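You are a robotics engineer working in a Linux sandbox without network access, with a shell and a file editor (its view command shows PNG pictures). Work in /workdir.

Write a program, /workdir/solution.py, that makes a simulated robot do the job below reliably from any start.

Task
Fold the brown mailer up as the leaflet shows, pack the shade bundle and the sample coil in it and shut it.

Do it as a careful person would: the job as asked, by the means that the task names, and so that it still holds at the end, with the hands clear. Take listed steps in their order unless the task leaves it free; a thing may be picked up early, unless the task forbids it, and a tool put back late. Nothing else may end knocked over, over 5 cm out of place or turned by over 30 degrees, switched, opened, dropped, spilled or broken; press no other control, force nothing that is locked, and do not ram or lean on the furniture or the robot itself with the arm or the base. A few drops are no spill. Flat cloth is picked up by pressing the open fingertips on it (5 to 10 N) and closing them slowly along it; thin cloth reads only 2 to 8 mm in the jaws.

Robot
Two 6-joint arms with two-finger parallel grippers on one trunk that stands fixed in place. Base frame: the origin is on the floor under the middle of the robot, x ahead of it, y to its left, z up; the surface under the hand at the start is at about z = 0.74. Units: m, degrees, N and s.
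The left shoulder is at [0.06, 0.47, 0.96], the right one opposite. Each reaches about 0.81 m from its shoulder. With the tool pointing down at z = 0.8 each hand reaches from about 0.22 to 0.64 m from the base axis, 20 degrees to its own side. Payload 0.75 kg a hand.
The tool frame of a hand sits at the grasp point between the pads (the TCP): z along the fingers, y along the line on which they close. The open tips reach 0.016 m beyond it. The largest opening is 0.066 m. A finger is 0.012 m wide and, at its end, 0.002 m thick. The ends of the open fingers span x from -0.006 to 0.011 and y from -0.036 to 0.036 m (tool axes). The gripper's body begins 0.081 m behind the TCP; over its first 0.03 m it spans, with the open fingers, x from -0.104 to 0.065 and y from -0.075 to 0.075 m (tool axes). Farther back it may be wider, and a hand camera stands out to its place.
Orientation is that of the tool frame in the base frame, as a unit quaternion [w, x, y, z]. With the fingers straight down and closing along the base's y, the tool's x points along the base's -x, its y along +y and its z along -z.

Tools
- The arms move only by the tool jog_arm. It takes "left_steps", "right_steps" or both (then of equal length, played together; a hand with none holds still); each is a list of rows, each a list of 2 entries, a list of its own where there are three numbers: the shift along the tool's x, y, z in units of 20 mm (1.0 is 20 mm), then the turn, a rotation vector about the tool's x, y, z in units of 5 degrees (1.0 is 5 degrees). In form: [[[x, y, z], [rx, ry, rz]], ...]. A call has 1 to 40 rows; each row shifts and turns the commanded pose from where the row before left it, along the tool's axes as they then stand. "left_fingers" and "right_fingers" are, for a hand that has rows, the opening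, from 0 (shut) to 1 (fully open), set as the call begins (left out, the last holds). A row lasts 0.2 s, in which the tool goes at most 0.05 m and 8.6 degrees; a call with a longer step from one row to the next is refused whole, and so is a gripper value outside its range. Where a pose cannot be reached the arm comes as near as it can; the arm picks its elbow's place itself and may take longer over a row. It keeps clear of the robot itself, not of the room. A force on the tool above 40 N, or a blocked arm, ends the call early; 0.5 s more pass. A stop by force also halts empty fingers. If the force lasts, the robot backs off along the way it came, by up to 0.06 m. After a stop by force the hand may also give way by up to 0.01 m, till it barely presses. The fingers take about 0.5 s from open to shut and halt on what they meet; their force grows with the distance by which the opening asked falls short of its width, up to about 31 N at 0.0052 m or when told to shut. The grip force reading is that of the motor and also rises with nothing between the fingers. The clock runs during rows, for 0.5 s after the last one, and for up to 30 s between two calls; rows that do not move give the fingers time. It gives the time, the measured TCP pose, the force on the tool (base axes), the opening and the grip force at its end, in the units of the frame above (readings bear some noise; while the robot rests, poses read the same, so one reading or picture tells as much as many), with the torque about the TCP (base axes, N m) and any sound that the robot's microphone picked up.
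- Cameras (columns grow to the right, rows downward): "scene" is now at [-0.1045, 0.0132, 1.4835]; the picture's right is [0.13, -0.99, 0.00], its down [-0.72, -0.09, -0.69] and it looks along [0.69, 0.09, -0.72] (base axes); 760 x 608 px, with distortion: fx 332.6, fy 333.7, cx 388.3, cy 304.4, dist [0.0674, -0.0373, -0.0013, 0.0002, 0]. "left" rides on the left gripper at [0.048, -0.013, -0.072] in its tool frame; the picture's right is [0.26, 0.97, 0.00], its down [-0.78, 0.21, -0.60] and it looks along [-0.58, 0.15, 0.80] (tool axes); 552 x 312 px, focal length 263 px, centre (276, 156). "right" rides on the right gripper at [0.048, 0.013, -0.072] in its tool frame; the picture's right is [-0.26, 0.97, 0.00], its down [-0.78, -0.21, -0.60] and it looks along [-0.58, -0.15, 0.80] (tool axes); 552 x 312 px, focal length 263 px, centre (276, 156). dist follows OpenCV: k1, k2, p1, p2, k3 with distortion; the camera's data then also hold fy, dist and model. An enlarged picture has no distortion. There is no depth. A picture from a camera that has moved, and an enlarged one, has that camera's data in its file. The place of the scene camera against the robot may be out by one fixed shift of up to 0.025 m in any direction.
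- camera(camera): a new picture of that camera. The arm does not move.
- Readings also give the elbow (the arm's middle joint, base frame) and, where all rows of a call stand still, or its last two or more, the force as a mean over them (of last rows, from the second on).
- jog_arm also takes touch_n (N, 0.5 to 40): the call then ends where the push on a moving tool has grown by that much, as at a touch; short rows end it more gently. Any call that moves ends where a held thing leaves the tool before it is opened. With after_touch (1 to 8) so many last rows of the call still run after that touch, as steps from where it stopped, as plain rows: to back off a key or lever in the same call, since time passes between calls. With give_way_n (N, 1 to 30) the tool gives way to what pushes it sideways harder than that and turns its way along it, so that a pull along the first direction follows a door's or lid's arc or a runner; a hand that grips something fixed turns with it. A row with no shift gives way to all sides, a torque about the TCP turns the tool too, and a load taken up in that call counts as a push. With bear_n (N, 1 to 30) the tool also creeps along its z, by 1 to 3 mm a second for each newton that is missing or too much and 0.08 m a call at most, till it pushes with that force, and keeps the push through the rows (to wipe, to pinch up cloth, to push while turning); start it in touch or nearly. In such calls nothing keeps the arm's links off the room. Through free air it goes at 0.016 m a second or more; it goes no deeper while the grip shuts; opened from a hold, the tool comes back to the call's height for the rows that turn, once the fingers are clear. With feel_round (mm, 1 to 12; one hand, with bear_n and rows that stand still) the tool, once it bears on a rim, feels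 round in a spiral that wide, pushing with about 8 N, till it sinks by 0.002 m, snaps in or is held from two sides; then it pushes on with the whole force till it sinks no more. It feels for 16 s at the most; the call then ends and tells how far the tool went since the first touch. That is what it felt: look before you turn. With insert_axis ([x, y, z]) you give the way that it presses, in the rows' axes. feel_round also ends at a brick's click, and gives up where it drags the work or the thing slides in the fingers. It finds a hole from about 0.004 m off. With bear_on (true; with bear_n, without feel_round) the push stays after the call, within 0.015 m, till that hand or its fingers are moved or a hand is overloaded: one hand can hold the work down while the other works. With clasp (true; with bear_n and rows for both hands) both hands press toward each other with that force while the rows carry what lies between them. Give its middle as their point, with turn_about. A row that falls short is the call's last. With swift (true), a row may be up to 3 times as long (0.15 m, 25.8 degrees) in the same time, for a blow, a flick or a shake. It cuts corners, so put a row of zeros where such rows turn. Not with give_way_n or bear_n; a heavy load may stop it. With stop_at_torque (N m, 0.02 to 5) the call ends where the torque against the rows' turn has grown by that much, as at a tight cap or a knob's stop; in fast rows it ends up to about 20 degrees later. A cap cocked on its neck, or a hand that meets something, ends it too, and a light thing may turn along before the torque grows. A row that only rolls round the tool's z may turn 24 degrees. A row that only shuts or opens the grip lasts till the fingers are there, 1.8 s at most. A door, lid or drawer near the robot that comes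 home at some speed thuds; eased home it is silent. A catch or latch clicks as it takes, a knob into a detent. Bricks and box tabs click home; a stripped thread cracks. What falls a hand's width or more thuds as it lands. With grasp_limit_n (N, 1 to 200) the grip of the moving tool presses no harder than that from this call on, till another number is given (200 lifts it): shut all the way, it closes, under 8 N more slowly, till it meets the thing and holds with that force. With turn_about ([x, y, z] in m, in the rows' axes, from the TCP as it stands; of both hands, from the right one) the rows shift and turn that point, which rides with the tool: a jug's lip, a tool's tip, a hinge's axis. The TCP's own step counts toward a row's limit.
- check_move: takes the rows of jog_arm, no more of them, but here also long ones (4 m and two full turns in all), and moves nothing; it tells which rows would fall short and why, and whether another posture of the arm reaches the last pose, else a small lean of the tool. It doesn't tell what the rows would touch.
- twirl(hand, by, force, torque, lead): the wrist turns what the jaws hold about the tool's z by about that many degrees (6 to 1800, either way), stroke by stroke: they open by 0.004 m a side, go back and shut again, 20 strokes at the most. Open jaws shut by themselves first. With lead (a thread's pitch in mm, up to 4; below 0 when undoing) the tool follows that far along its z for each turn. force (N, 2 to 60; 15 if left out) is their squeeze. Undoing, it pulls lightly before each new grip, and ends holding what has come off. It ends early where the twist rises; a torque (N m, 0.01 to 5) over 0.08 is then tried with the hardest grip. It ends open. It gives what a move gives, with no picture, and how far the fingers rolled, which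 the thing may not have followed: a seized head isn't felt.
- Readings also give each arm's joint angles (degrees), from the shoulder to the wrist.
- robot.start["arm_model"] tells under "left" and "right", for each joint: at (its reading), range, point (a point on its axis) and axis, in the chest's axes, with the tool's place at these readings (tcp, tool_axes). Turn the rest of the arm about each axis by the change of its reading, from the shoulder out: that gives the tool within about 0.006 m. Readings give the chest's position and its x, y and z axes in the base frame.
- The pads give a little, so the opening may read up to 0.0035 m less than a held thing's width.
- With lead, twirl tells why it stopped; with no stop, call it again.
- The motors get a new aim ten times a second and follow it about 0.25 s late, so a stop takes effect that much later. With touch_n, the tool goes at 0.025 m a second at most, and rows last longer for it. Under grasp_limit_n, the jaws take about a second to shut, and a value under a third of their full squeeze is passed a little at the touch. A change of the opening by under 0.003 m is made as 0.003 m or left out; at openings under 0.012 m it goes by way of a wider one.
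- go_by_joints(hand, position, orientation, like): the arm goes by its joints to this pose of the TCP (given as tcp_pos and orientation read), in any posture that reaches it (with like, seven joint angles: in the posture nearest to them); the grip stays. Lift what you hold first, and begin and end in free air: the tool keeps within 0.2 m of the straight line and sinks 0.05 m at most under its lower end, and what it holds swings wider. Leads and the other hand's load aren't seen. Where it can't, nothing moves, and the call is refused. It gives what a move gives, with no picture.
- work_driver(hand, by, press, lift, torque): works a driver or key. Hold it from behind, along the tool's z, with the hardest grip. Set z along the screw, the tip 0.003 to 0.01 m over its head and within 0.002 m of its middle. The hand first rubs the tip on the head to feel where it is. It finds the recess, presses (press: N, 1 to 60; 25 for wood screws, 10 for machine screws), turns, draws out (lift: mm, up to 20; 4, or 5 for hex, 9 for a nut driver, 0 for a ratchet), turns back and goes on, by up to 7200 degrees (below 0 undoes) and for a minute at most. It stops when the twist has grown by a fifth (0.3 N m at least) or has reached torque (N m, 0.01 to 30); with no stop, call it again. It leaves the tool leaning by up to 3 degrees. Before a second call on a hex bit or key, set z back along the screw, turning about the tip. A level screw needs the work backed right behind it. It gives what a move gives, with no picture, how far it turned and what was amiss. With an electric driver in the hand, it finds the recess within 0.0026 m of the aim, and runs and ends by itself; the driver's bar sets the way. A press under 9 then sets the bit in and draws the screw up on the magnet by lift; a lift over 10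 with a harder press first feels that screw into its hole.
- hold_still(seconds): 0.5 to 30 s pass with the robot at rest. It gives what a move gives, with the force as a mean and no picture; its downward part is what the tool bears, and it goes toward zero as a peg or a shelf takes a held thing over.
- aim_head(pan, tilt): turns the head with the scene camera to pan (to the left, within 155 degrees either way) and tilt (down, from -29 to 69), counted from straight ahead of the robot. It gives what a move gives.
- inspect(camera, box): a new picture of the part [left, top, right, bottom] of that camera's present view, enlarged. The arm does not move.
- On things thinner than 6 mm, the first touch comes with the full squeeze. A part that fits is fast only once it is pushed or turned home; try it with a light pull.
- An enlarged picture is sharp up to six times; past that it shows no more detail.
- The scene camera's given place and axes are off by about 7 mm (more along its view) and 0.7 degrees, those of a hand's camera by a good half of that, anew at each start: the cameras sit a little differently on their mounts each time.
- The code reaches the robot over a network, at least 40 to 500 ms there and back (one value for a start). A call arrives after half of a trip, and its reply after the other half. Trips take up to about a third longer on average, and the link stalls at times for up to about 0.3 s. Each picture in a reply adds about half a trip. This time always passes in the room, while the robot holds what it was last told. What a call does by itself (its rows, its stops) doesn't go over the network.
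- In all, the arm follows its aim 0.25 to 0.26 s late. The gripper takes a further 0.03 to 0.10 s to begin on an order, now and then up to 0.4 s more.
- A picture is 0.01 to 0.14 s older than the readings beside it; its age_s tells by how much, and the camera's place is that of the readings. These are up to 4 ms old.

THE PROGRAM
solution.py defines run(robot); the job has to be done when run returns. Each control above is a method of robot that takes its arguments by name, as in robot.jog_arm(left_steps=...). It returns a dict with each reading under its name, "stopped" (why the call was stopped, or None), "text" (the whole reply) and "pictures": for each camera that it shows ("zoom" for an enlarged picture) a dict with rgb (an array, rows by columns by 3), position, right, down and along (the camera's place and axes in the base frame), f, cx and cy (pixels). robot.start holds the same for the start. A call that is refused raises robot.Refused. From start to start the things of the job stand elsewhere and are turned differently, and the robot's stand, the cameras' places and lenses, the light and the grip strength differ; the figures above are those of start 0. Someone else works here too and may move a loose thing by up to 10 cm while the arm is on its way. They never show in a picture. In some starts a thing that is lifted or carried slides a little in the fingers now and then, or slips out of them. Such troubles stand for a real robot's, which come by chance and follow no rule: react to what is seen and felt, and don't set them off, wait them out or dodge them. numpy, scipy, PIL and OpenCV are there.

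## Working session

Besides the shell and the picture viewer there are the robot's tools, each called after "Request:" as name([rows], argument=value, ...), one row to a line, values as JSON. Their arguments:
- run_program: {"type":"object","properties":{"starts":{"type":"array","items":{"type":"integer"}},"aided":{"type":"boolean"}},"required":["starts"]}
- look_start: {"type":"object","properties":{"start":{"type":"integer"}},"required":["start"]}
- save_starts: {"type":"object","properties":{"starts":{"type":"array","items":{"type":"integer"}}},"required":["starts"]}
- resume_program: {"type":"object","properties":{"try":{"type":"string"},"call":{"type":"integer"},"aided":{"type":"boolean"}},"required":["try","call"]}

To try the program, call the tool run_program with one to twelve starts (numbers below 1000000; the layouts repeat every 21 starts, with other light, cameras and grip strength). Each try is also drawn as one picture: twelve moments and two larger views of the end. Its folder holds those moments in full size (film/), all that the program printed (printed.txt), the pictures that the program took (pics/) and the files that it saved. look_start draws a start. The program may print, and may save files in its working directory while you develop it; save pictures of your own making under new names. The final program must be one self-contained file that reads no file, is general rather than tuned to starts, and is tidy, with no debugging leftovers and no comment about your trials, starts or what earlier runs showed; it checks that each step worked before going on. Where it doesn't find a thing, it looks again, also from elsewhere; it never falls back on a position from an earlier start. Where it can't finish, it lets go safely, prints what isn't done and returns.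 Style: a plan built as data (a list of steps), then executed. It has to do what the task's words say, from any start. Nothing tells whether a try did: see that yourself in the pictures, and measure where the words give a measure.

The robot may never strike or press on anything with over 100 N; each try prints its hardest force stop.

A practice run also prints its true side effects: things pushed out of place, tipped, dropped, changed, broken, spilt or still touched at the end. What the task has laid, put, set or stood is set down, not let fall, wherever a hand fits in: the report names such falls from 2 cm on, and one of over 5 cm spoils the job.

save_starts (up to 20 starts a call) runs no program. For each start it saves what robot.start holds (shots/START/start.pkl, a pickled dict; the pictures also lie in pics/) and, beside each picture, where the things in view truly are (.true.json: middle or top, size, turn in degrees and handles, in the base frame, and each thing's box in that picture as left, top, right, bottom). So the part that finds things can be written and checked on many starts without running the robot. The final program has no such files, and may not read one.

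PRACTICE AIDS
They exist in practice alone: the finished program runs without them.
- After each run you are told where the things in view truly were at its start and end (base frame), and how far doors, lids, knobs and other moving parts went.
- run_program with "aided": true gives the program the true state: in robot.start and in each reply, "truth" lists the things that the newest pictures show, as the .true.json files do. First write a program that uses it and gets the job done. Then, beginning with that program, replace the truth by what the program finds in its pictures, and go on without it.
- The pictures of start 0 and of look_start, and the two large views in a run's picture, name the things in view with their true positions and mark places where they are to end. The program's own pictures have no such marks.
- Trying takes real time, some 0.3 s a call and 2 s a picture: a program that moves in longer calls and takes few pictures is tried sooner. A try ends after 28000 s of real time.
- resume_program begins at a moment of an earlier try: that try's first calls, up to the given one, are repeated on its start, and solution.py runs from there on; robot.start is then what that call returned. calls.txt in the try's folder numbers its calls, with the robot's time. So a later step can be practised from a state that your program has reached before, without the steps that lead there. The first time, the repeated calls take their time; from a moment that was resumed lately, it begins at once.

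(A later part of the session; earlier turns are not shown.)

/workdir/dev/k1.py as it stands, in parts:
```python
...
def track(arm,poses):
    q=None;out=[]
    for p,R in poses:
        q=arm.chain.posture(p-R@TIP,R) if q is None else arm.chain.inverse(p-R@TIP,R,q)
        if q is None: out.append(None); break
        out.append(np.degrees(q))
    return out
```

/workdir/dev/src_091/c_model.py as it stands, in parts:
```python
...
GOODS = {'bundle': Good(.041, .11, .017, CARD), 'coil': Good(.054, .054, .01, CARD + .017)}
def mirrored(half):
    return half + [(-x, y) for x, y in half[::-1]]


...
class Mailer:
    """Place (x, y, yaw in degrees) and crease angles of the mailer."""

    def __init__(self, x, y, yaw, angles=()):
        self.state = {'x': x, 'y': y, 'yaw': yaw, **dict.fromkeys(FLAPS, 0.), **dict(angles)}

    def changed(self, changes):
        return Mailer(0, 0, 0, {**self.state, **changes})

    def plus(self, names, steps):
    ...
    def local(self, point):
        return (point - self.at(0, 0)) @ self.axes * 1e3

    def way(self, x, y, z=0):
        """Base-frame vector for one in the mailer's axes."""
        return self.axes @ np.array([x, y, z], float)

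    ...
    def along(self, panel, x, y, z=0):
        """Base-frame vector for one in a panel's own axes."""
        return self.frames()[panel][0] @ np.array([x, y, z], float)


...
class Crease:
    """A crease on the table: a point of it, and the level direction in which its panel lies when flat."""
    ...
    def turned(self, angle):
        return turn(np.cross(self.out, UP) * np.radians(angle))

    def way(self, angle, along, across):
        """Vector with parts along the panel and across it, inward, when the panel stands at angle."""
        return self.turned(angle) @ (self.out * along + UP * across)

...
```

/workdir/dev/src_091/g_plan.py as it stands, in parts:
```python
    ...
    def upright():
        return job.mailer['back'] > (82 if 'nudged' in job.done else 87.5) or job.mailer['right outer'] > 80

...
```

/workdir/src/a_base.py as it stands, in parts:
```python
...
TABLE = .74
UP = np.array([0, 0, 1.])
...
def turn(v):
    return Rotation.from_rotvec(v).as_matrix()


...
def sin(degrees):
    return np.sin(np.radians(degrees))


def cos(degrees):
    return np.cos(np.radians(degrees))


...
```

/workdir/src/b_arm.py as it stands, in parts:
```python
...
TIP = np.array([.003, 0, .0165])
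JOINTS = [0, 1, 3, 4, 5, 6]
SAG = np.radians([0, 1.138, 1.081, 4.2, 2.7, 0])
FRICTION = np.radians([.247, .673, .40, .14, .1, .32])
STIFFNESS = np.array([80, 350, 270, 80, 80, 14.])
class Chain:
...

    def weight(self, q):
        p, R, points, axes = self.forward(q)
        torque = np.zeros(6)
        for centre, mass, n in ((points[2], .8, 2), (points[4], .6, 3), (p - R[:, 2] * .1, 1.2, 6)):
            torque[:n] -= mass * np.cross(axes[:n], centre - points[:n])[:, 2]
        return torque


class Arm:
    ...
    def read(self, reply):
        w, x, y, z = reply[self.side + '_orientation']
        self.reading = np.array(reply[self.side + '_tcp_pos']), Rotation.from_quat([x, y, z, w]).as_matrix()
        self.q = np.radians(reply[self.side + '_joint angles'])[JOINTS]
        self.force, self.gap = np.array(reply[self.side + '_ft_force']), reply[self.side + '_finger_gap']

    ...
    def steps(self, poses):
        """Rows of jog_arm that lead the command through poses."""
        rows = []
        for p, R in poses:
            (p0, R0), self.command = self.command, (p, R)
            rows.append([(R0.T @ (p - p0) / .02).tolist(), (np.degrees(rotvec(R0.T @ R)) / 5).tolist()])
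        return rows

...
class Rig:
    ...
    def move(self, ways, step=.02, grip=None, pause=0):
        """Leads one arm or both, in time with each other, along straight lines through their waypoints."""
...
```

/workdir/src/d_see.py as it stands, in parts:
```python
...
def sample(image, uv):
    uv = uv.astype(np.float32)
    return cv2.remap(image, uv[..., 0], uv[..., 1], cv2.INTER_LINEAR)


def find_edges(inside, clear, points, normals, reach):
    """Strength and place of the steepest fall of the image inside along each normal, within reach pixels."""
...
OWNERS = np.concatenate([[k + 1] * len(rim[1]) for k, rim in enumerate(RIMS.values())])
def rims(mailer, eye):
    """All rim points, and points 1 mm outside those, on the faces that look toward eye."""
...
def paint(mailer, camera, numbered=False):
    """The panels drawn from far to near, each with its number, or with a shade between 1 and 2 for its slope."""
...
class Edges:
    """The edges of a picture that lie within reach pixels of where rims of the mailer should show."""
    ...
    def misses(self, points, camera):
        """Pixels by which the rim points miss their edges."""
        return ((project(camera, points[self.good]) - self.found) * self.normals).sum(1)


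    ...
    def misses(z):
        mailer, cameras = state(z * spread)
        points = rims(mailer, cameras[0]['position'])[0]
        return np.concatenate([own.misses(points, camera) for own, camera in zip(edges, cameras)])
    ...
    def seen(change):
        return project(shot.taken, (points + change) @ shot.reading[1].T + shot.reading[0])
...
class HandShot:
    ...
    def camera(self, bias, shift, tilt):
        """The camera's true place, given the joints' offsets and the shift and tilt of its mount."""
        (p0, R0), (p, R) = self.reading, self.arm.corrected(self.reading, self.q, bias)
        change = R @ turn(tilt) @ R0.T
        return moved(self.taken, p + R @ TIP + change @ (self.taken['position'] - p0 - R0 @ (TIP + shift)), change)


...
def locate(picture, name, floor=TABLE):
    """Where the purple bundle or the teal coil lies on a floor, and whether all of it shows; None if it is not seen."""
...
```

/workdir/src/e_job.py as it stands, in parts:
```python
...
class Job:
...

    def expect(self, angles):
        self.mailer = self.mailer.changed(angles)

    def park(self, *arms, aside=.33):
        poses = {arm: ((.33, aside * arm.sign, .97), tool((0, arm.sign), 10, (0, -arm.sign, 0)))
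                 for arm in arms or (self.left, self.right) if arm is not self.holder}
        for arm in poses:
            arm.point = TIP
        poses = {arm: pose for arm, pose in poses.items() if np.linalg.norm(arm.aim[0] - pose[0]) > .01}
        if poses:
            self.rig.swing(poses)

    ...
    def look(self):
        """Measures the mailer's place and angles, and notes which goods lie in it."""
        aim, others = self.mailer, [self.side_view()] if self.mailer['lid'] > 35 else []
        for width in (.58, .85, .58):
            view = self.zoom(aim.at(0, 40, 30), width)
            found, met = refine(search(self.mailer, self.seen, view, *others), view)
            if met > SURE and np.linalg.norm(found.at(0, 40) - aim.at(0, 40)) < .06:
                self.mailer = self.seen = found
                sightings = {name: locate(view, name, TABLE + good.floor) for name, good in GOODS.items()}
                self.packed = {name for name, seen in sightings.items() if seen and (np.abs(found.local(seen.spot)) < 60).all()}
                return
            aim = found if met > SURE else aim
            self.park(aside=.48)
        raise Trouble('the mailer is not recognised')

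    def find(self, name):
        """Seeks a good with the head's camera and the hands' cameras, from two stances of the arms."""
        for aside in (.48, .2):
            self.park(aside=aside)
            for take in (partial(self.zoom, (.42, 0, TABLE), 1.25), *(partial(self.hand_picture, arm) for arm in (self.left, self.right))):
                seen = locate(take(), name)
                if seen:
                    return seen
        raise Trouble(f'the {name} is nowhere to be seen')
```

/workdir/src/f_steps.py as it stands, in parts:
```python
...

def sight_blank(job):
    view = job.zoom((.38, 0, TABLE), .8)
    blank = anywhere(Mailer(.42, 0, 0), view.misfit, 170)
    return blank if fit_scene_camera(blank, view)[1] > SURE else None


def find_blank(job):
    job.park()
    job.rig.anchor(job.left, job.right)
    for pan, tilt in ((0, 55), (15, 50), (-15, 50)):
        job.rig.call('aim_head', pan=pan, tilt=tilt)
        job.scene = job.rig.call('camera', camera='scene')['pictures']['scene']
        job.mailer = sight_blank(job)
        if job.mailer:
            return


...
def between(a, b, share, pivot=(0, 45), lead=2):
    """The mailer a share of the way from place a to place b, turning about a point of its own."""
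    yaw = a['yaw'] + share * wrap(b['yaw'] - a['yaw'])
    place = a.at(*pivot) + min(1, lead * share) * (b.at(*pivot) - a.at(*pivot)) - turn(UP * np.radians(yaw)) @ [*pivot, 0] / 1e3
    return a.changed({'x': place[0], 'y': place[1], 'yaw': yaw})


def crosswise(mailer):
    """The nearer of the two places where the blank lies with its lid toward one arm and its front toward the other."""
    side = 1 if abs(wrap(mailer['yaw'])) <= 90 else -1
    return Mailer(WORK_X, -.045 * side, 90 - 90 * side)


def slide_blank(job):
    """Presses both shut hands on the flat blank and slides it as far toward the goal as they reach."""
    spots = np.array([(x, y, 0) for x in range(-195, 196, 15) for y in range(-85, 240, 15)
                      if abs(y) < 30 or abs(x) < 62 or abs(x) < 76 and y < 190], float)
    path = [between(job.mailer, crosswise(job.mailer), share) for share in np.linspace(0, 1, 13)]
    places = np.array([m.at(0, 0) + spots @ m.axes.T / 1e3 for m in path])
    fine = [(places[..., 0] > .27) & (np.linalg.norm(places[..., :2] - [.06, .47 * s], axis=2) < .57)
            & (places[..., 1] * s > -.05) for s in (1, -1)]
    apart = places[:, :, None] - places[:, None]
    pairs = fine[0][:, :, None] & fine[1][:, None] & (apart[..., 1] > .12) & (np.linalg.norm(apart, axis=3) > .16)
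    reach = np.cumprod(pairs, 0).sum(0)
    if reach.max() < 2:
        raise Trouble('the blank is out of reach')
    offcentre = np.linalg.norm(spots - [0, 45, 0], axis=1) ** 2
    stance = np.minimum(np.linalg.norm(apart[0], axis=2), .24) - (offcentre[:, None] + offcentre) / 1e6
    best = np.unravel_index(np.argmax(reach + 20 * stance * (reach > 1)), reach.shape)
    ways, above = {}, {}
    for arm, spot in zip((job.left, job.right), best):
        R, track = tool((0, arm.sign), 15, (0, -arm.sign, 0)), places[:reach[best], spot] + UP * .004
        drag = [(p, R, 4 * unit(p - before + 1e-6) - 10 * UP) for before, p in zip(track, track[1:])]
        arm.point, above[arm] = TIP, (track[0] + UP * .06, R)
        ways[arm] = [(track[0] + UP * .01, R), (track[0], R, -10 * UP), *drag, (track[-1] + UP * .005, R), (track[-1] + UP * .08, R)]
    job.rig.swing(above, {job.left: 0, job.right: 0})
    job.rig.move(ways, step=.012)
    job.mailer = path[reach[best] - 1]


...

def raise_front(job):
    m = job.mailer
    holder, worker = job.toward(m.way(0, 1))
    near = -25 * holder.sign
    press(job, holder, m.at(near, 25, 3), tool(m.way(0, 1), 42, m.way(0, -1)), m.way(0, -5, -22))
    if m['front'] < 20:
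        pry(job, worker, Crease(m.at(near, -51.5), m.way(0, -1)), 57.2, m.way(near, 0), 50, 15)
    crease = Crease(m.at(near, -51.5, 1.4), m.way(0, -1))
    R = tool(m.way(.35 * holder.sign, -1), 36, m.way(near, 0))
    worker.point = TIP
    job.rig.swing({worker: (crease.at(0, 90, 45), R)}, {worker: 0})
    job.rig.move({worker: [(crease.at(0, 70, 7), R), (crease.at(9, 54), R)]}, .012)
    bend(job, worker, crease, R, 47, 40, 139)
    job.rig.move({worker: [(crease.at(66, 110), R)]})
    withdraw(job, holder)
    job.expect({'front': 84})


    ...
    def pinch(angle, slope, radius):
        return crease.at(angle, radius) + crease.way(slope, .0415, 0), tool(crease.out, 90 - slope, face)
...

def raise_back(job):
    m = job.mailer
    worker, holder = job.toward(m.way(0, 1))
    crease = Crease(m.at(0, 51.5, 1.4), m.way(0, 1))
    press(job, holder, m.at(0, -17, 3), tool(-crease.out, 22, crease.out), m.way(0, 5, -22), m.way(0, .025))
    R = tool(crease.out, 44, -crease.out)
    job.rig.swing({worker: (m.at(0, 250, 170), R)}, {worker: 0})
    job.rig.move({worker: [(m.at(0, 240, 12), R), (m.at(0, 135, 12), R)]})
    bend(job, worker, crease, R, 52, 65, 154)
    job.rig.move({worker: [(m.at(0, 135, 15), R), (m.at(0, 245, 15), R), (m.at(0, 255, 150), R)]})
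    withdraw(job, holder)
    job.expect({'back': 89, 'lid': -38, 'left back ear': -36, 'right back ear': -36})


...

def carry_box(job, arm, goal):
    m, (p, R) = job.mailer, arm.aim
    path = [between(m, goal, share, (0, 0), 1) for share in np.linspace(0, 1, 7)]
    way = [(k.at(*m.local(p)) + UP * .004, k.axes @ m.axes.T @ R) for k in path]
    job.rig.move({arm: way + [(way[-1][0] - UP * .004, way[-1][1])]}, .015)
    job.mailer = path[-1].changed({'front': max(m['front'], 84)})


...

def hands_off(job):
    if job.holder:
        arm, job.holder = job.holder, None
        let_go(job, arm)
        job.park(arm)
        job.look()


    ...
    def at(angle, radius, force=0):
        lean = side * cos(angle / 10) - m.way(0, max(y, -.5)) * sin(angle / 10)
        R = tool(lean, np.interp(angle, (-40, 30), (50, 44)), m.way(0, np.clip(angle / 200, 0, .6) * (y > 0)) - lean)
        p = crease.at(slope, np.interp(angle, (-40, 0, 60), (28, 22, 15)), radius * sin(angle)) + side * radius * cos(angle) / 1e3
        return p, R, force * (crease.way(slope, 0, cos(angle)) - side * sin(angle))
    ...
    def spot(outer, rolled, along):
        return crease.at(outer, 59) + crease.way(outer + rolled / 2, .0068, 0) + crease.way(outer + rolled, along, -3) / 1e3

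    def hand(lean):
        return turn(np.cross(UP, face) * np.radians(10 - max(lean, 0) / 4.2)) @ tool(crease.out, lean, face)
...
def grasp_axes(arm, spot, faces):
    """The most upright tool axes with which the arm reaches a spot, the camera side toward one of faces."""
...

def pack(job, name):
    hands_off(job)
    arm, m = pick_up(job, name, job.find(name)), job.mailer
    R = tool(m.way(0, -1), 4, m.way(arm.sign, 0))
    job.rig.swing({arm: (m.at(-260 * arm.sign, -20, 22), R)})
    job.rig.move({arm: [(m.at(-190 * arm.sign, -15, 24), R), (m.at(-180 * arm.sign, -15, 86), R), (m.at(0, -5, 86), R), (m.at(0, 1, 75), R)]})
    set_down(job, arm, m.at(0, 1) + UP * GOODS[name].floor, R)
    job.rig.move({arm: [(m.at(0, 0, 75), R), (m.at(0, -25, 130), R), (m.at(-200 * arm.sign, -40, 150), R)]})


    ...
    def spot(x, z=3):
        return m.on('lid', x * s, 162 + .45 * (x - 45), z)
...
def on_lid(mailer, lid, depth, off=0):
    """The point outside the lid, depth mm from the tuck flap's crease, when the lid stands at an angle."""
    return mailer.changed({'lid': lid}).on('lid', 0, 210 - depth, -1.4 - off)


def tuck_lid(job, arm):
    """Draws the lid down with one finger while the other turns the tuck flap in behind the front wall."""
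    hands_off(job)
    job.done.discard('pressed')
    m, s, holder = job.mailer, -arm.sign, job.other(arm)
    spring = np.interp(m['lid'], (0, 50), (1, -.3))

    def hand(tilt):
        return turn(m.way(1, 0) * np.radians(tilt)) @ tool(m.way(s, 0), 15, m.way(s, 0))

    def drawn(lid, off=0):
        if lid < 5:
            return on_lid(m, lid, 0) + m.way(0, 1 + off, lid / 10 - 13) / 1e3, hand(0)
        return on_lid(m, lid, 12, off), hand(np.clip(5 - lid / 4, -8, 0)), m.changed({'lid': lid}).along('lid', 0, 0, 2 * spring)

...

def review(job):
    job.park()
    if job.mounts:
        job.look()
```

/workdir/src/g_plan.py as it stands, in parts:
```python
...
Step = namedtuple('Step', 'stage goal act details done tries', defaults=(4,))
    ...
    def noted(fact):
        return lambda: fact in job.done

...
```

```bash
cd /workdir; d=$(ls -d runs/105_* | head -1); sed -e 's/Lfe.*Li=[0-9]*//; s/Rfe.*Ri=[0-9]*//' $d/log.txt | head -42  | cut -c1-150; ls $d/pics | grep left.png
```

```text
== 410 tuck the lid in
~[411] r [ 90 17 163] e[ 1 -2 1] F[ 3 -4 0] M(354,0,-89.4) F=91 B=91 Lid=48 T=55  Lw=100  Rw=99
~[412] r [90 15 62] e[ 0 -5 0] F[-2 2 12] M(354,0,-89.4) F=91 B=91 Lid=48 T=55  Lw=100  Rw=99
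~[413] l [-30 -7 206] e[ 0 2 -2] F[-5 -3 0] r [90 15 62] e[ 1 -5 0] F[ 0 0 12] M(354,0,-89.4) F=91 B=91 Lid=48 T=55  Lw=100  Rw=99
~[414] l [ 2 -13 120] e[1 4 3] F[4 4 0] r [90 15 62] e[ 1 -5 0] F[-1 2 13] M(354,0,-89.4) F=91 B=91 Lid=48 T=55  Lw=100  Rw=99
~[415] l [ 1 -16 114] e[1 4 0] F[0 0 2] r [90 15 62] e[ 1 -5 0] F[-1 0 12] M(354,0,-89.4) F=91 B=91 Lid=52 T=55  Lw=100  Rw=99
~[416] l [ 1 -8 102] e[1 0 0] F[-6 -5 2] r [90 15 62] e[ 1 -5 0] F[ 1 1 12] M(354,0,-89.4) F=91 B=91 Lid=56 T=55  Lw=100  Rw=99
~[417] l [ 2 0 98] e[ 1 0 -1] F[ 7 4 -1] r [90 15 62] e[ 1 -5 0] F[ 0 1 12] M(354,0,-89.4) F=91 B=91 Lid=54 T=65  Lw=100  Rw=99
~[418] l [ 1 -1 98] e[ 1 -1 -1] F[6 3 0] r [90 15 62] e[ 1 -5 0] F[-1 1 12] M(354,0,-89.4) F=91 B=91 Lid=57 T=73  Lw=100  Rw=99
~[419] l [ 3 -3 98] e[ 2 -2 -1] F[ 5 2 -1] r [90 15 62] e[ 1 -5 0] F[-1 1 12] M(354,0,-89.4) F=91 B=90 Lid=59 T=85  Lw=100  Rw=99
~[420] l [ 3 -4 98] e[ 2 -3 -1] F[6 1 0] r [90 14 62] e[ 1 -5 0] F[ 0 2 11] M(355,0,-89.7) F=91 B=90 Lid=60 T=97  Lw=100  Rw=99
~[421] l [ 4 -7 99] e[ 4 -3 1] F[ 4 -1 0] r [90 14 62] e[ 1 -5 0] F[-1 0 12] M(356,0,-90.3) F=91 B=89 Lid=61 T=107  Lw=100  Rw=99
~[422] l [ 4 -10 90] e[ 3 -2 -1] F[ 1 -1 4] r [90 14 62] e[ 1 -5 0] F[-1 2 12] M(356,0,-90.3) F=91 B=89 Lid=70 T=108  Lw=100  Rw=99
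~[423] l [ 3 -15 82] e[ 2 -2 -1] F[ 1 -2 3] r [89 14 62] e[ 1 -4 0] F[-1 1 11] M(357,0,-90.9) F=91 B=89 Lid=77 T=105  Lw=100  Rw=99
~[424] l [ 1 -16 70] e[ 0 -1 -4] F[-3 -3 4] r [89 14 62] e[ 1 -4 0] F[-1 0 12] M(357,0,-90.9) F=90 B=91 Lid=84 T=96  Lw=100  Rw=99
~[425] l [ -3 -17 65] e[-4 5 -7] F[5 6 1] r [89 14 62] e[ 1 -4 0] F[ 0 1 12] M(357,0,-90.9) F=89 B=91 Lid=87 T=92  Lw=100  Rw=99
~[426] l [ -3 -18 65] e[-4 4 -7] F[ 4 4 -1] r [123 19 127] e[1 0 0] F[-3 4 -2] M(357,0,-90.9) F=89 B=91 Lid=87 T=92  Lw=100  Rw=99
~[427] l [ -3 -19 60] e[-5 2 -5] F[0 1 7] M(355,1,-90.6) F=89 B=91 Lid=91 T=88  Lw=100  Rw=99
~[428] l [-11 -21 134] e[ 1 0 -4] F[ 1 1 -2] M(355,0,-90.6) F=89 B=91 Lid=91 T=88  Lw=100  Rw=99
~[429] l [-327 -28 228] e[ 2 1 -2] F[2 4 0] r [332 -22 230] e[1 0 0] F[-2 4 0] M(355,0,-90.6) F=89 B=91 Lid=91 T=88  Lw=100  Rw=99
~[430] l [-187 -15 137] e[ 2 0 -3] F[1 1 2] M(355,0,-90.6) F=89 B=91 Lid=91 T=88  Lw=100  Rw=99
~[432] l [-329 -28 227] e[ 1 1 -3] F[-1 0 -3] M(355,0,-90.6) F=89 B=91 Lid=91 T=88  Lw=100  Rw=99
[433] look 0.82 e(-0.3 0.2 0.2)  M(355,0,-90.6) F=89 B=91 Lid=91 T=88  Lw=100  Rw=99
== 433 press the lid shut
~[434] l [ 1 -20 156] e[ 1 1 -2] F[-7 -4 0] M(355,0,-90.6) F=89 B=91 Lid=91 T=88  Lw=100  Rw=99
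~[435] l [ 0 -19 59] e[1 1 1] F[ 1 2 12] M(355,0,-90.6) F=89 B=91 Lid=92 T=88  Lw=100  Rw=99
~[436] l [ 0 -19 59] e[1 1 3] F[ 0 0 19] M(355,0,-90.6) F=89 B=91 Lid=92 T=88  Lw=100  Rw=99
~[438] l [ -8 -22 134] e[ 1 -2 -5] F[ 0 -1 -3] M(355,0,-90.6) F=89 B=91 Lid=92 T=88  Lw=100  Rw=99
~[439] l [-328 -29 227] e[ 1 0 -3] F[2 4 1] M(355,0,-90.6) F=89 B=91 Lid=92 T=88  Lw=100  Rw=99
~[440] l [-190 -12 138] e[ 0 -1 -2] F[1 1 2] M(355,0,-90.6) F=89 B=91 Lid=92 T=88  Lw=100  Rw=99
~[442] l [-330 -28 227] e[ 0 0 -3] F[ 0 0 -2] M(355,0,-90.6) F=89 B=91 Lid=92 T=88  Lw=100  Rw=99
[443] look 0.79 e(0.5 0.2 0.2)  M(355,0,-90.6) F=89 B=91 Lid=92 T=88  Lw=100  Rw=99
The mailer is folded, packed and shut.
490_left.png
501_left.png
```

```bash
cd /workdir; cat dev/final.sh; cat src/[a-g]_*.py > /tmp/s.py; awk 'length>125 {print FILENAME":"FNR": "length": "$0}' src/[a-g]_*.py; python3 -m pyflakes /tmp/s.py 2>&1 | head; wc /tmp/s.py; ls runs/001*/pics | head -20
```

```text
#!/bin/bash
cd /workdir; cat src/[a-g]_*.py > solution.py; python3 -m pyflakes solution.py 2>/dev/null; python3 -c "import ast;ast.parse(open('solution.py').read())"; awk 'length>140{print FILENAME":"NR": "length}' solution.py; wc -l solution.py
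src/b_arm.py:178: 126:                 arguments[arm.side + '_steps'] = arm.steps((poses[arm] + poses[arm][-1:] * count)[done:min(done + 40, count)])
src/b_arm.py:210: 128:                 points = [(np.asarray(w[0], float), w[1], np.asarray(w[2] if len(w) > 2 else (0, 0, 0), float)) for w in points]
src/b_arm.py:231: 127:         """Sends the planned commands as absolute poses, so that later rows start from known ones. A stop undoes both arms'."""
src/c_model.py:18: 145:     wing = [(82.2, 113.6), (88, 114), (97, 116.7), (105.7, 122.3), (115.3, 131.5), (123.4, 141.9), (131.8, 154.6), (131.8, 185.3), (82.2, 202.9)]
src/c_model.py:24: 134:         'tuck': ('lid', (0, 210), (0, 1), mirrored([(77.5, 210), (77.5, 242), (74, 252), (68.6, 257.6), (62.4, 260.5), (56, 261.7)]))}
src/d_see.py:74: 128:     """A picture with a small copy for comparing the mailer's shape with it. The robot's stand hides part of the head's view."""
src/d_see.py:141: 135:         shown = (sample(paint(mailer, camera, True), probes)[:, 0] == OWNERS) & ((points - camera['position']) @ camera['along'] > .03)
src/d_see.py:142: 127:         strength, found = find_edges(picture.brown, picture.clear, uv, normals * np.sign(inner - outer + 1e-6)[:, None], reach)
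src/d_see.py:144: 126:         self.outline = shown & (np.minimum(inner, outer) == 0) & (inner != outer) & (sample(picture.clear, probes).min(1) > 0)
src/d_see.py:162: 135:         edges, hold = [Edges(mailer, picture, camera, reach) for picture, camera in zip(pictures, cameras)], max(prior * reach, 3) ** 2
src/d_see.py:238: 128: SIDE_WALLS = [(0, 0, 0), (15, 0, 0), (30, 5, 5), (20, 20, 20), (25, 45, 5), (50, 10, 0), (50, 30, 5), (50, 52, 0), (50, 50, 30),
src/d_see.py:239: 140:               (35, 30, 45), (51, 43, 66), (65, 20, 30), (70, 45, 45), (70, 55, 85), (88, 50, 50), (88, 55, 95), (90, 79, 101), (90, 88, 91)]
src/d_see.py:244: 129:     changes = [{'back': back, 'lid': lid} for back in range(0, 91, 10) for lid in (-40, -30, -20, -10, 0) if back + 2 * lid >= 0]
src/e_job.py:45: 134:         half = np.minimum(self.scene['f'] * width / 2 / np.linalg.norm(middle - self.scene['position']) * np.array([1, .8]), size / 2)
src/e_job.py:67: 128:                 self.packed = {name for name, seen in sightings.items() if seen and (np.abs(found.local(seen.spot)) < 60).all()}
src/e_job.py:77: 139:             for take in (partial(self.zoom, (.42, 0, TABLE), 1.25), *(partial(self.hand_picture, arm) for arm in (self.left, self.right))):
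src/f_steps.py:52: 128:     place = a.at(*pivot) + min(1, lead * share) * (b.at(*pivot) - a.at(*pivot)) - turn(UP * np.radians(yaw)) @ [*pivot, 0] / 1e3
src/f_steps.py:83: 133:         ways[arm] = [(track[0] + UP * .01, R), (track[0], R, -10 * UP), *drag, (track[-1] + UP * .005, R), (track[-1] + UP * .08, R)]
src/f_steps.py:108: 137:         job.rig.move({arm: [(crease.at(0, length + 10, 10), R), (crease.at(0, length + 6), R), (crease.at(0, length + 6), R, -down * UP)]
src/f_steps.py:109: 142:                       + [(crease.at(0, length), R, -z * UP - x * out) for z, x in ((down, 14), (down + 7, 7), (down, 14), (4, force))]}, .008)
src/f_steps.py:112: 130:             job.rig.move({arm: [(crease.at(t, length), crease.turned(np.clip(t - 4, 0, 17)) @ R, crease.way(t, -force, min(t, 4)))
src/f_steps.py:161: 127:     crease, hinge, face = Crease(m.at(0, 51.5, 1.4), m.way(0, 1)), Crease(m.at(0, -51.5), m.way(0, -1)), m.way(-worker.sign, 0)
src/f_steps.py:171: 129:     job.rig.move({holder: [(hinge.at(t, 38) + UP * .005, hinge.turned(t - 90) @ upright[1]) for t in (78, 65, 52, 41)]}, pause=2)
src/f_steps.py:180: 136:     job.rig.move({worker: [pinch(a, np.interp(a, (45, 100), (50, 77)), np.interp(a, (0, 30), (158.5, 152))) for a in range(20, 101, 10)]
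src/f_steps.py:269: 130:         p = crease.at(slope, np.interp(angle, (-40, 0, 60), (28, 22, 15)), radius * sin(angle)) + side * radius * cos(angle) / 1e3
src/f_steps.py:334: 141:         job.rig.move({arm: [(crease.at(outer, 70, -22), hand(38)), (crease.at(outer, 48, -5), hand(38)), (crease.at(80, 46, -2), hand(33))]})
src/f_steps.py:397: 136:         R, arm.point = grasp_axes(arm, seen.spot + UP * .007, (way, -way) if name == 'bundle' else ((0, -arm.sign, 0), (-1, 0, 0))), TIP
src/f_steps.py:424: 127:     swept = np.vstack([rims(between(mailer, crosswise(mailer), share), UP * 2)[0][::3, :2] for share in np.linspace(0, 1, 13)])
src/f_steps.py:433: 144:     places = np.array([seen.spot[:2]] + [(x, np.copysign(y, seen.spot[1])) for x in np.arange(.48, .57, .01) for y in np.arange(.28, .41, .01)])
src/f_steps.py:450: 142:     job.rig.move({arm: [(m.at(-190 * arm.sign, -15, 24), R), (m.at(-180 * arm.sign, -15, 86), R), (m.at(0, -5, 86), R), (m.at(0, 1, 75), R)]})
src/f_steps.py:501: 143:     job.rig.move({arm: [(spot(100, 4) - m.along('lid', 0, .015), R), (spot(70, 4), R, m.way(-1.5 * s, 0)), (spot(47), R, m.way(-s, 0))]}, .012)
src/f_steps.py:527: 129:         return on_lid(m, lid, 12, off), hand(np.clip(5 - lid / 4, -8, 0)), m.changed({'lid': lid}).along('lid', 0, 0, 2 * spring)
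src/g_plan.py:37: 130:     plan += [Step('walls', f'move the {name} out of the way', make_room, (name,), noted(f'room for {name}'), 6) for name in GOODS]
python3.13: No module named pyflakes
 1532  9737 73334 /tmp/s.pyls: cannot access 'runs/001*/pics': No such file or directory
```

```bash
cd /workdir; rm -rf dev/src_105; cp -r src dev/src_105; python3 - <<'E'
def edit(p,*pairs):
    s=open(p).read()
    for a,b in pairs:
        assert s.count(a)==1,(p,a,s.count(a))
        s=s.replace(a,b)
    open(p,'w').write(s)
edit('src/b_arm.py',
("""                arguments[arm.side + '_steps'] = arm.steps((poses[arm] + poses[arm][-1:] * count)[done:min(done + 40, count)])
""","""                padded = poses[arm] + poses[arm][-1:] * count
                arguments[arm.side + '_steps'] = arm.steps(padded[done:min(done + 40, count)])
"""),
("""                points = [(np.asarray(w[0], float), w[1], np.asarray(w[2] if len(w) > 2 else (0, 0, 0), float)) for w in points]
""","""                points = [(p, R, push[0] if push else np.zeros(3)) for p, R, *push in points]
"""),
('''"""Sends the planned commands as absolute poses, so that later rows start from known ones. A stop undoes both arms'."""''',
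 '''"""Sends the planned commands as absolute poses, so that later rows start from known ones. A stop voids both."""'''),
("""JOINTS = [0, 1, 3, 4, 5, 6]
""","""JOINTS = [0, 1, 3, 4, 5, 6]
# For each joint: how far it sags under the arm's weight, how far friction keeps it back, and its stiffness in N m / rad.
"""),
("""    def weight(self, q):
""","""    def weight(self, q):
        \"\"\"The torque that the arm's weight puts on each joint, in kg m.\"\"\"
"""),
)
edit('src/c_model.py',
("""    wing = [(82.2, 113.6), (88, 114), (97, 116.7), (105.7, 122.3), (115.3, 131.5), (123.4, 141.9), (131.8, 154.6), (131.8, 185.3), (82.2, 202.9)]
""","""    wing = [(82.2, 113.6), (88, 114), (97, 116.7), (105.7, 122.3), (115.3, 131.5), (123.4, 141.9), (131.8, 154.6),
            (131.8, 185.3), (82.2, 202.9)]
    tuck = [(77.5, 210), (77.5, 242), (74, 252), (68.6, 257.6), (62.4, 260.5), (56, 261.7)]
"""),
("mirrored([(77.5, 210), (77.5, 242), (74, 252), (68.6, 257.6), (62.4, 260.5), (56, 261.7)]))}","mirrored(tuck))}"),
('''"""Place (x, y, yaw in degrees) and crease angles of the mailer."""''','''"""Place (x, y, yaw in degrees) and crease angles of the mailer. Its own x runs to its right, its y toward the lid."""'''),
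)
edit('src/d_see.py',
('''"""A picture with a small copy for comparing the mailer's shape with it. The robot's stand hides part of the head's view."""''',
 '''"""A picture with a small copy for comparing the mailer's shape with it. The stand hides part of the head's view."""'''),
("""        shown = (sample(paint(mailer, camera, True), probes)[:, 0] == OWNERS) & ((points - camera['position']) @ camera['along'] > .03)
        strength, found = find_edges(picture.brown, picture.clear, uv, normals * np.sign(inner - outer + 1e-6)[:, None], reach)
""","""        ahead = (points - camera['position']) @ camera['along'] > .03
        shown = ahead & (sample(paint(mailer, camera, True), probes)[:, 0] == OWNERS)
        falling = normals * np.sign(inner - outer + 1e-6)[:, None]
        strength, found = find_edges(picture.brown, picture.clear, uv, falling, reach)
"""),
("""        self.outline = shown & (np.minimum(inner, outer) == 0) & (inner != outer) & (sample(picture.clear, probes).min(1) > 0)
""","""        self.outline = shown & ((inner == 0) != (outer == 0)) & (sample(picture.clear, probes).min(1) > 0)
"""),
("""        edges, hold = [Edges(mailer, picture, camera, reach) for picture, camera in zip(pictures, cameras)], max(prior * reach, 3) ** 2
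        r = misses(z)
""","""        edges = [Edges(mailer, picture, camera, reach) for picture, camera in zip(pictures, cameras)]
        r, hold = misses(z), max(prior * reach, 3) ** 2
"""),
("""SIDE_WALLS = [(0, 0, 0), (15, 0, 0), (30, 5, 5), (20, 20, 20), (25, 45, 5), (50, 10, 0), (50, 30, 5), (50, 52, 0), (50, 50, 30),
              (35, 30, 45), (51, 43, 66), (65, 20, 30), (70, 45, 45), (70, 55, 85), (88, 50, 50), (88, 55, 95), (90, 79, 101), (90, 88, 91)]
""","""# Angles of a side wall's outer, top and inner panel on its way from flat to locked.
SIDE_WALLS = [(0, 0, 0), (15, 0, 0), (30, 5, 5), (20, 20, 20), (25, 45, 5), (50, 10, 0), (50, 30, 5), (50, 52, 0),
              (50, 50, 30), (35, 30, 45), (51, 43, 66), (65, 20, 30), (70, 45, 45), (70, 55, 85), (88, 50, 50),
              (88, 55, 95), (90, 79, 101), (90, 88, 91)]
"""),
("""    changes = [{'back': back, 'lid': lid} for back in range(0, 91, 10) for lid in (-40, -30, -20, -10, 0) if back + 2 * lid >= 0]
""","""    changes = [{'back': back, 'lid': lid} for back in range(0, 91, 10) for lid in range(-40, 1, 10) if back + 2 * lid >= 0]
"""),
)
edit('src/e_job.py',
("""        half = np.minimum(self.scene['f'] * width / 2 / np.linalg.norm(middle - self.scene['position']) * np.array([1, .8]), size / 2)
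""","""        pixels = self.scene['f'] * width / np.linalg.norm(middle - self.scene['position'])
        half = np.minimum([pixels, .8 * pixels], size) / 2
"""),
("""                sightings = {name: locate(view, name, TABLE + good.floor) for name, good in GOODS.items()}
                self.packed = {name for name, seen in sightings.items() if seen and (np.abs(found.local(seen.spot)) < 60).all()}
""","""                goods = {name: locate(view, name, TABLE + good.floor) for name, good in GOODS.items()}
                self.packed = {name for name, seen in goods.items() if seen and np.abs(found.local(seen.spot)).max() < 60}
"""),
("""        for aside in (.48, .2):
            self.park(aside=aside)
            for take in (partial(self.zoom, (.42, 0, TABLE), 1.25), *(partial(self.hand_picture, arm) for arm in (self.left, self.right))):
""","""        takes = [partial(self.zoom, (.42, 0, TABLE), 1.25)] + [partial(self.hand_picture, a) for a in (self.left, self.right)]
        for aside in (.48, .2):
            self.park(aside=aside)
            for take in takes:
"""),
("""    def expect(self, angles):
""","""    def expect(self, angles):
        \"\"\"Notes the angles that a step should have brought about; the next look starts from them.\"\"\"
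"""),
("""    def park(self, *arms, aside=.33):
""","""    def park(self, *arms, aside=.33):
        \"\"\"Takes the given arms, or both, up and aside, except one that holds the mailer.\"\"\"
"""),
)
edit('src/f_steps.py',
("""def sight_blank(job):
""","""def sight_blank(job):
    \"\"\"The flat blank as the head's camera sees it, or None.\"\"\"
"""),
("""def find_blank(job):
""","""def find_blank(job):
    \"\"\"Gets the hands out of the view and turns the head until it sees the blank.\"\"\"
"""),
("""    place = a.at(*pivot) + min(1, lead * share) * (b.at(*pivot) - a.at(*pivot)) - turn(UP * np.radians(yaw)) @ [*pivot, 0] / 1e3
    return a.changed({'x': place[0], 'y': place[1], 'yaw': yaw})
""","""    centre = a.at(*pivot) + min(1, lead * share) * (b.at(*pivot) - a.at(*pivot))
    x, y, _ = centre - turn(UP * np.radians(yaw)) @ [*pivot, 0] / 1e3
    return a.changed({'x': x, 'y': y, 'yaw': yaw})
"""),
("""        ways[arm] = [(track[0] + UP * .01, R), (track[0], R, -10 * UP), *drag, (track[-1] + UP * .005, R), (track[-1] + UP * .08, R)]
""","""        ways[arm] = [(track[0] + UP * .01, R), (track[0], R, -10 * UP), *drag,
                     (track[-1] + UP * .005, R), (track[-1] + UP * .08, R)]
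"""),
("""        job.rig.move({arm: [(crease.at(0, length + 10, 10), R), (crease.at(0, length + 6), R), (crease.at(0, length + 6), R, -down * UP)]
                      + [(crease.at(0, length), R, -z * UP - x * out) for z, x in ((down, 14), (down + 7, 7), (down, 14), (4, force))]}, .008)
""","""        land = [(crease.at(0, length + 10, 10), R), (crease.at(0, length + 6), R), (crease.at(0, length + 6), R, -down * UP)]
        dig = [(crease.at(0, length), R, -z * UP - x * out) for z, x in ((down, 14), (down + 7, 7), (down, 14), (4, force))]
        job.rig.move({arm: land + dig}, .008)
"""),
("""            job.rig.move({arm: [(crease.at(t, length), crease.turned(np.clip(t - 4, 0, 17)) @ R, crease.way(t, -force, min(t, 4)))
                                for t in angles]}, .004)
""","""            job.rig.move({arm: [(crease.at(t, length), crease.turned(np.clip(t - 4, 0, 17)) @ R,
                                 crease.way(t, -force, min(t, 4))) for t in angles]}, .004)
"""),
("""def raise_front(job):
""","""def raise_front(job):
    \"\"\"Holds the base down, pries the front wall off the table and bends it up.\"\"\"
"""),
("""    crease, hinge, face = Crease(m.at(0, 51.5, 1.4), m.way(0, 1)), Crease(m.at(0, -51.5), m.way(0, -1)), m.way(-worker.sign, 0)
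""","""    crease, hinge = Crease(m.at(0, 51.5, 1.4), m.way(0, 1)), Crease(m.at(0, -51.5), m.way(0, -1))
    face = m.way(-worker.sign, 0)
"""),
("""    job.rig.move({holder: [(hinge.at(t, 38) + UP * .005, hinge.turned(t - 90) @ upright[1]) for t in (78, 65, 52, 41)]}, pause=2)
""","""    tipping = [(hinge.at(t, 38) + UP * .005, hinge.turned(t - 90) @ upright[1]) for t in (78, 65, 52, 41)]
    job.rig.move({holder: tipping}, pause=2)
"""),
("""    job.rig.move({worker: [pinch(a, np.interp(a, (45, 100), (50, 77)), np.interp(a, (0, 30), (158.5, 152))) for a in range(20, 101, 10)]
                  + [pinch(a, np.interp(a, (50, 100), (58, 77)), 153) for a in (85, 68, 50)]}, .015)
""","""    up = [pinch(a, np.interp(a, (45, 100), (50, 77)), np.interp(a, (0, 30), (158.5, 152))) for a in range(20, 101, 10)]
    down = [pinch(a, np.interp(a, (50, 100), (58, 77)), 153) for a in (85, 68, 50)]
    job.rig.move({worker: up + down}, .015)
"""),
("""def raise_back(job):
""","""def raise_back(job):
    \"\"\"Holds the base down, reaches in under the lid and bends the back wall up.\"\"\"
"""),
("""def carry_box(job, arm, goal):
""","""def carry_box(job, arm, goal):
    \"\"\"Takes the mailer, which the arm has by its front wall, to another place on the table.\"\"\"
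"""),
("""def hands_off(job):
""","""def hands_off(job):
    \"\"\"Has the holding hand let go, and looks where the mailer then lies.\"\"\"
"""),
("""        p = crease.at(slope, np.interp(angle, (-40, 0, 60), (28, 22, 15)), radius * sin(angle)) + side * radius * cos(angle) / 1e3
""","""        height = np.interp(angle, (-40, 0, 60), (28, 22, 15))
        p = crease.at(slope, height, radius * sin(angle)) + side * radius * cos(angle) / 1e3
"""),
("""        job.rig.move({arm: [(crease.at(outer, 70, -22), hand(38)), (crease.at(outer, 48, -5), hand(38)), (crease.at(80, 46, -2), hand(33))]})
""","""        job.rig.move({arm: [(crease.at(outer, 70, -22), hand(38)), (crease.at(outer, 48, -5), hand(38)),
                            (crease.at(80, 46, -2), hand(33))]})
"""),
("""        R, arm.point = grasp_axes(arm, seen.spot + UP * .007, (way, -way) if name == 'bundle' else ((0, -arm.sign, 0), (-1, 0, 0))), TIP
""","""        faces = (way, -way) if name == 'bundle' else ((0, -arm.sign, 0), (-1, 0, 0))
        R, arm.point = grasp_axes(arm, seen.spot + UP * .007, faces), TIP
"""),
("""    swept = np.vstack([rims(between(mailer, crosswise(mailer), share), UP * 2)[0][::3, :2] for share in np.linspace(0, 1, 13)])
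""","""    swept = np.vstack([rims(m, UP * 2)[0][::3, :2] for m in way_crosswise(mailer)])
"""),
("""    path = [between(job.mailer, crosswise(job.mailer), share) for share in np.linspace(0, 1, 13)]
""","""    path = way_crosswise(job.mailer)
"""),
("""def slide_blank(job):
""","""def way_crosswise(mailer):
    return [between(mailer, crosswise(mailer), share) for share in np.linspace(0, 1, 13)]


def slide_blank(job):
"""),
("""    places = np.array([seen.spot[:2]] + [(x, np.copysign(y, seen.spot[1])) for x in np.arange(.48, .57, .01) for y in np.arange(.28, .41, .01)])
""","""    corner = [(x, np.copysign(y, seen.spot[1])) for x in np.arange(.48, .57, .01) for y in np.arange(.28, .41, .01)]
    places = np.array([seen.spot[:2], *corner])
"""),
("""def pack(job, name):
""","""def pack(job, name):
    \"\"\"Carries a good low over the table, just over the side wall, and sets it down in the mailer.\"\"\"
"""),
("""    job.rig.move({arm: [(m.at(-190 * arm.sign, -15, 24), R), (m.at(-180 * arm.sign, -15, 86), R), (m.at(0, -5, 86), R), (m.at(0, 1, 75), R)]})
""","""    job.rig.move({arm: [(m.at(-190 * arm.sign, -15, 24), R), (m.at(-180 * arm.sign, -15, 86), R),
                        (m.at(0, -5, 86), R), (m.at(0, 1, 75), R)]})
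"""),
("""    job.rig.move({arm: [(spot(100, 4) - m.along('lid', 0, .015), R), (spot(70, 4), R, m.way(-1.5 * s, 0)), (spot(47), R, m.way(-s, 0))]}, .012)
""","""    job.rig.move({arm: [(spot(100, 4) - m.along('lid', 0, .015), R), (spot(70, 4), R, m.way(-1.5 * s, 0)),
                        (spot(47), R, m.way(-s, 0))]}, .012)
"""),
("""        return on_lid(m, lid, 12, off), hand(np.clip(5 - lid / 4, -8, 0)), m.changed({'lid': lid}).along('lid', 0, 0, 2 * spring)
""","""        inward = m.changed({'lid': lid}).along('lid', 0, 0, 1)
        return on_lid(m, lid, 12, off), hand(np.clip(5 - lid / 4, -8, 0)), 2 * spring * inward
"""),
("""    spring = np.interp(m['lid'], (0, 50), (1, -.3))
""","""    spring = np.interp(m['lid'], (0, 50), (1, -.3))  # a lid that rests half shut does not push back
"""),
("""def review(job):
""","""def review(job):
    \"\"\"Gets the free hands out of the view and looks at the mailer.\"\"\"
"""),
)
edit('src/g_plan.py',
("""    plan += [Step('walls', f'move the {name} out of the way', make_room, (name,), noted(f'room for {name}'), 6) for name in GOODS]
""","""    plan += [Step('walls', f'move the {name} out of the way', make_room, (name,), noted(f'room for {name}'), 6)
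             for name in GOODS]
"""))
E
awk 'length>125 {print FILENAME":"FNR": "length": "$0}' src/[a-g]_*.py; grep -n "def roll_side" -A62 src/f_steps.py | head -70
```

```text
src/e_job.py:78: 126:         takes = [partial(self.zoom, (.42, 0, TABLE), 1.25)] + [partial(self.hand_picture, a) for a in (self.left, self.right)]
324:def roll_side(job, arm):
325-    """Raises the side wall, rolls it over the ears with one finger on either side, and wipes its tab into the slot."""
326-    hold_box(job, job.other(arm))
327-    job.done.discard('nudged')
328-    s, job.rig.heard = -arm.sign, ''
329-    outer, rolled = job.mailer[arm.side + ' outer'], job.mailer[arm.side + ' top'] + job.mailer[arm.side + ' inner']
330-    flat = job.mailer.on(arm.side + ' inner', 215 * s, 0)[2] < TABLE + .025 and rolled < 50
331-    if flat:
332-        lift_side(job, arm)
333-    m = job.mailer
334-    crease, face = Crease(m.at(93.3 * s, -3, 1.4), m.way(s, 0)), m.way(0, -1)
335-
336-    def spot(outer, rolled, along):
337-        return crease.at(outer, 59) + crease.way(outer + rolled / 2, .0068, 0) + crease.way(outer + rolled, along, -3) / 1e3
338-
339-    def hand(lean):
340-        return turn(np.cross(UP, face) * np.radians(10 - max(lean, 0) / 4.2)) @ tool(crease.out, lean, face)
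341-    stages = [(60, 38, 24, 42), (72, 44, 48, 42), (84, 52, 64, 40), (90, 66, 64, 35), (90, 84, 64, 28), (90, 103, 58, 18),
342-              (90, 122, 48, 8), (90, 140, 39, 0)]
343-    if outer + rolled > 235:
344-        stages = []
345-        arm.finger(hand(-4), crease.out, .039)
346-        job.rig.swing({arm: (m.at(100 * s, -3, 85), hand(-4))}, {arm: .6})
347-    elif outer + rolled > 130:
348-        stages = stages[4:]
349-        arm.finger(hand(38), crease.out, .064)
350-        job.rig.swing({arm: (crease.at(outer, 85, -25) + UP * .05, hand(38))}, {arm: .97})
351-        job.rig.move({arm: [(crease.at(outer, 70, -22), hand(38)), (crease.at(outer, 48, -5), hand(38)),
352-                            (crease.at(80, 46, -2), hand(33))]})
353-    else:
354-        if not flat:
355-            arm.point, under = TIP, spot(outer, rolled, 57) - crease.way(73, .015, 0)
356-            job.rig.swing({arm: (under + crease.out * .04 + UP * .04, hand(42))}, {arm: 0})
357-            job.rig.move({arm: [(under + crease.out * .03, hand(42)), (under, hand(42))]})
358-        job.rig.move({arm: [(spot(a, b, 57) - crease.way(73, .015, 0), hand(42), crease.way(a + b, 0, 1.5))
359-                            for a, b in ((20, 20), (35, 28), (45, 32)) if a + b > min(outer + rolled, 70)]}, .012)
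360-    for outer, rolled, gap, lean in stages:
361-        arm.finger(hand(lean), -crease.out, gap / 1e3)
362-        p = spot(outer, rolled, np.interp(rolled, (66, 103), (35, 40)))
363-        job.rig.move({arm: [(p, hand(lean), crease.way(outer + rolled, 0, 2.5))]}, .012, grip={arm: gap / 66})
364-    for gap, z in ((35, 19), (31, 10), (20, 10), (9, 12)):
365-        arm.finger(hand(-4), crease.out, gap / 1e3)
366-        job.rig.move({arm: [(m.at(95.5 * s, -3, z), hand(-4))]}, .012, grip={arm: gap / 66 if gap > 10 else 0}, pause=2)
367-    job.rig.grip({arm: 0}, 11)
368-    height = arm.tip[2]
369-    for force in range(12, 41, 4):
370-        job.rig.move({arm: [(*arm.aim, -force * UP)]}, pause=1)
371-        if 'click' in job.rig.heard or arm.tip[2] < height - .005 or np.linalg.norm(arm.force) > 26:
372-            break
373-    job.rig.move({arm: [(arm.aim[0] - UP * .003, arm.aim[1])]})
374-    job.rig.grip({arm: .17})
375-    let_go(job, arm)
376-    job.done.add(f'rolled {arm.side}')
377-    job.expect({f'{arm.side} {panel}': angle for panel, angle in
378-                (('outer', 90), ('top', 79), ('inner', 101), ('front ear', 90), ('back ear', 90))})
379-
380-
381-def seat_side(job, arm):
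382-    """Presses the top of the rolled side wall until its tab clicks home in the slot."""
383-    hold_box(job, job.other(arm))
384-    m, s = job.mailer, -arm.sign
385-    R, arm.point = tool(m.way(s, 0), 3, m.way(-s, 0)), TIP
386-    job.rig.swing({arm: (m.at(87 * s, 0, 110), R)}, {arm: 0})
```

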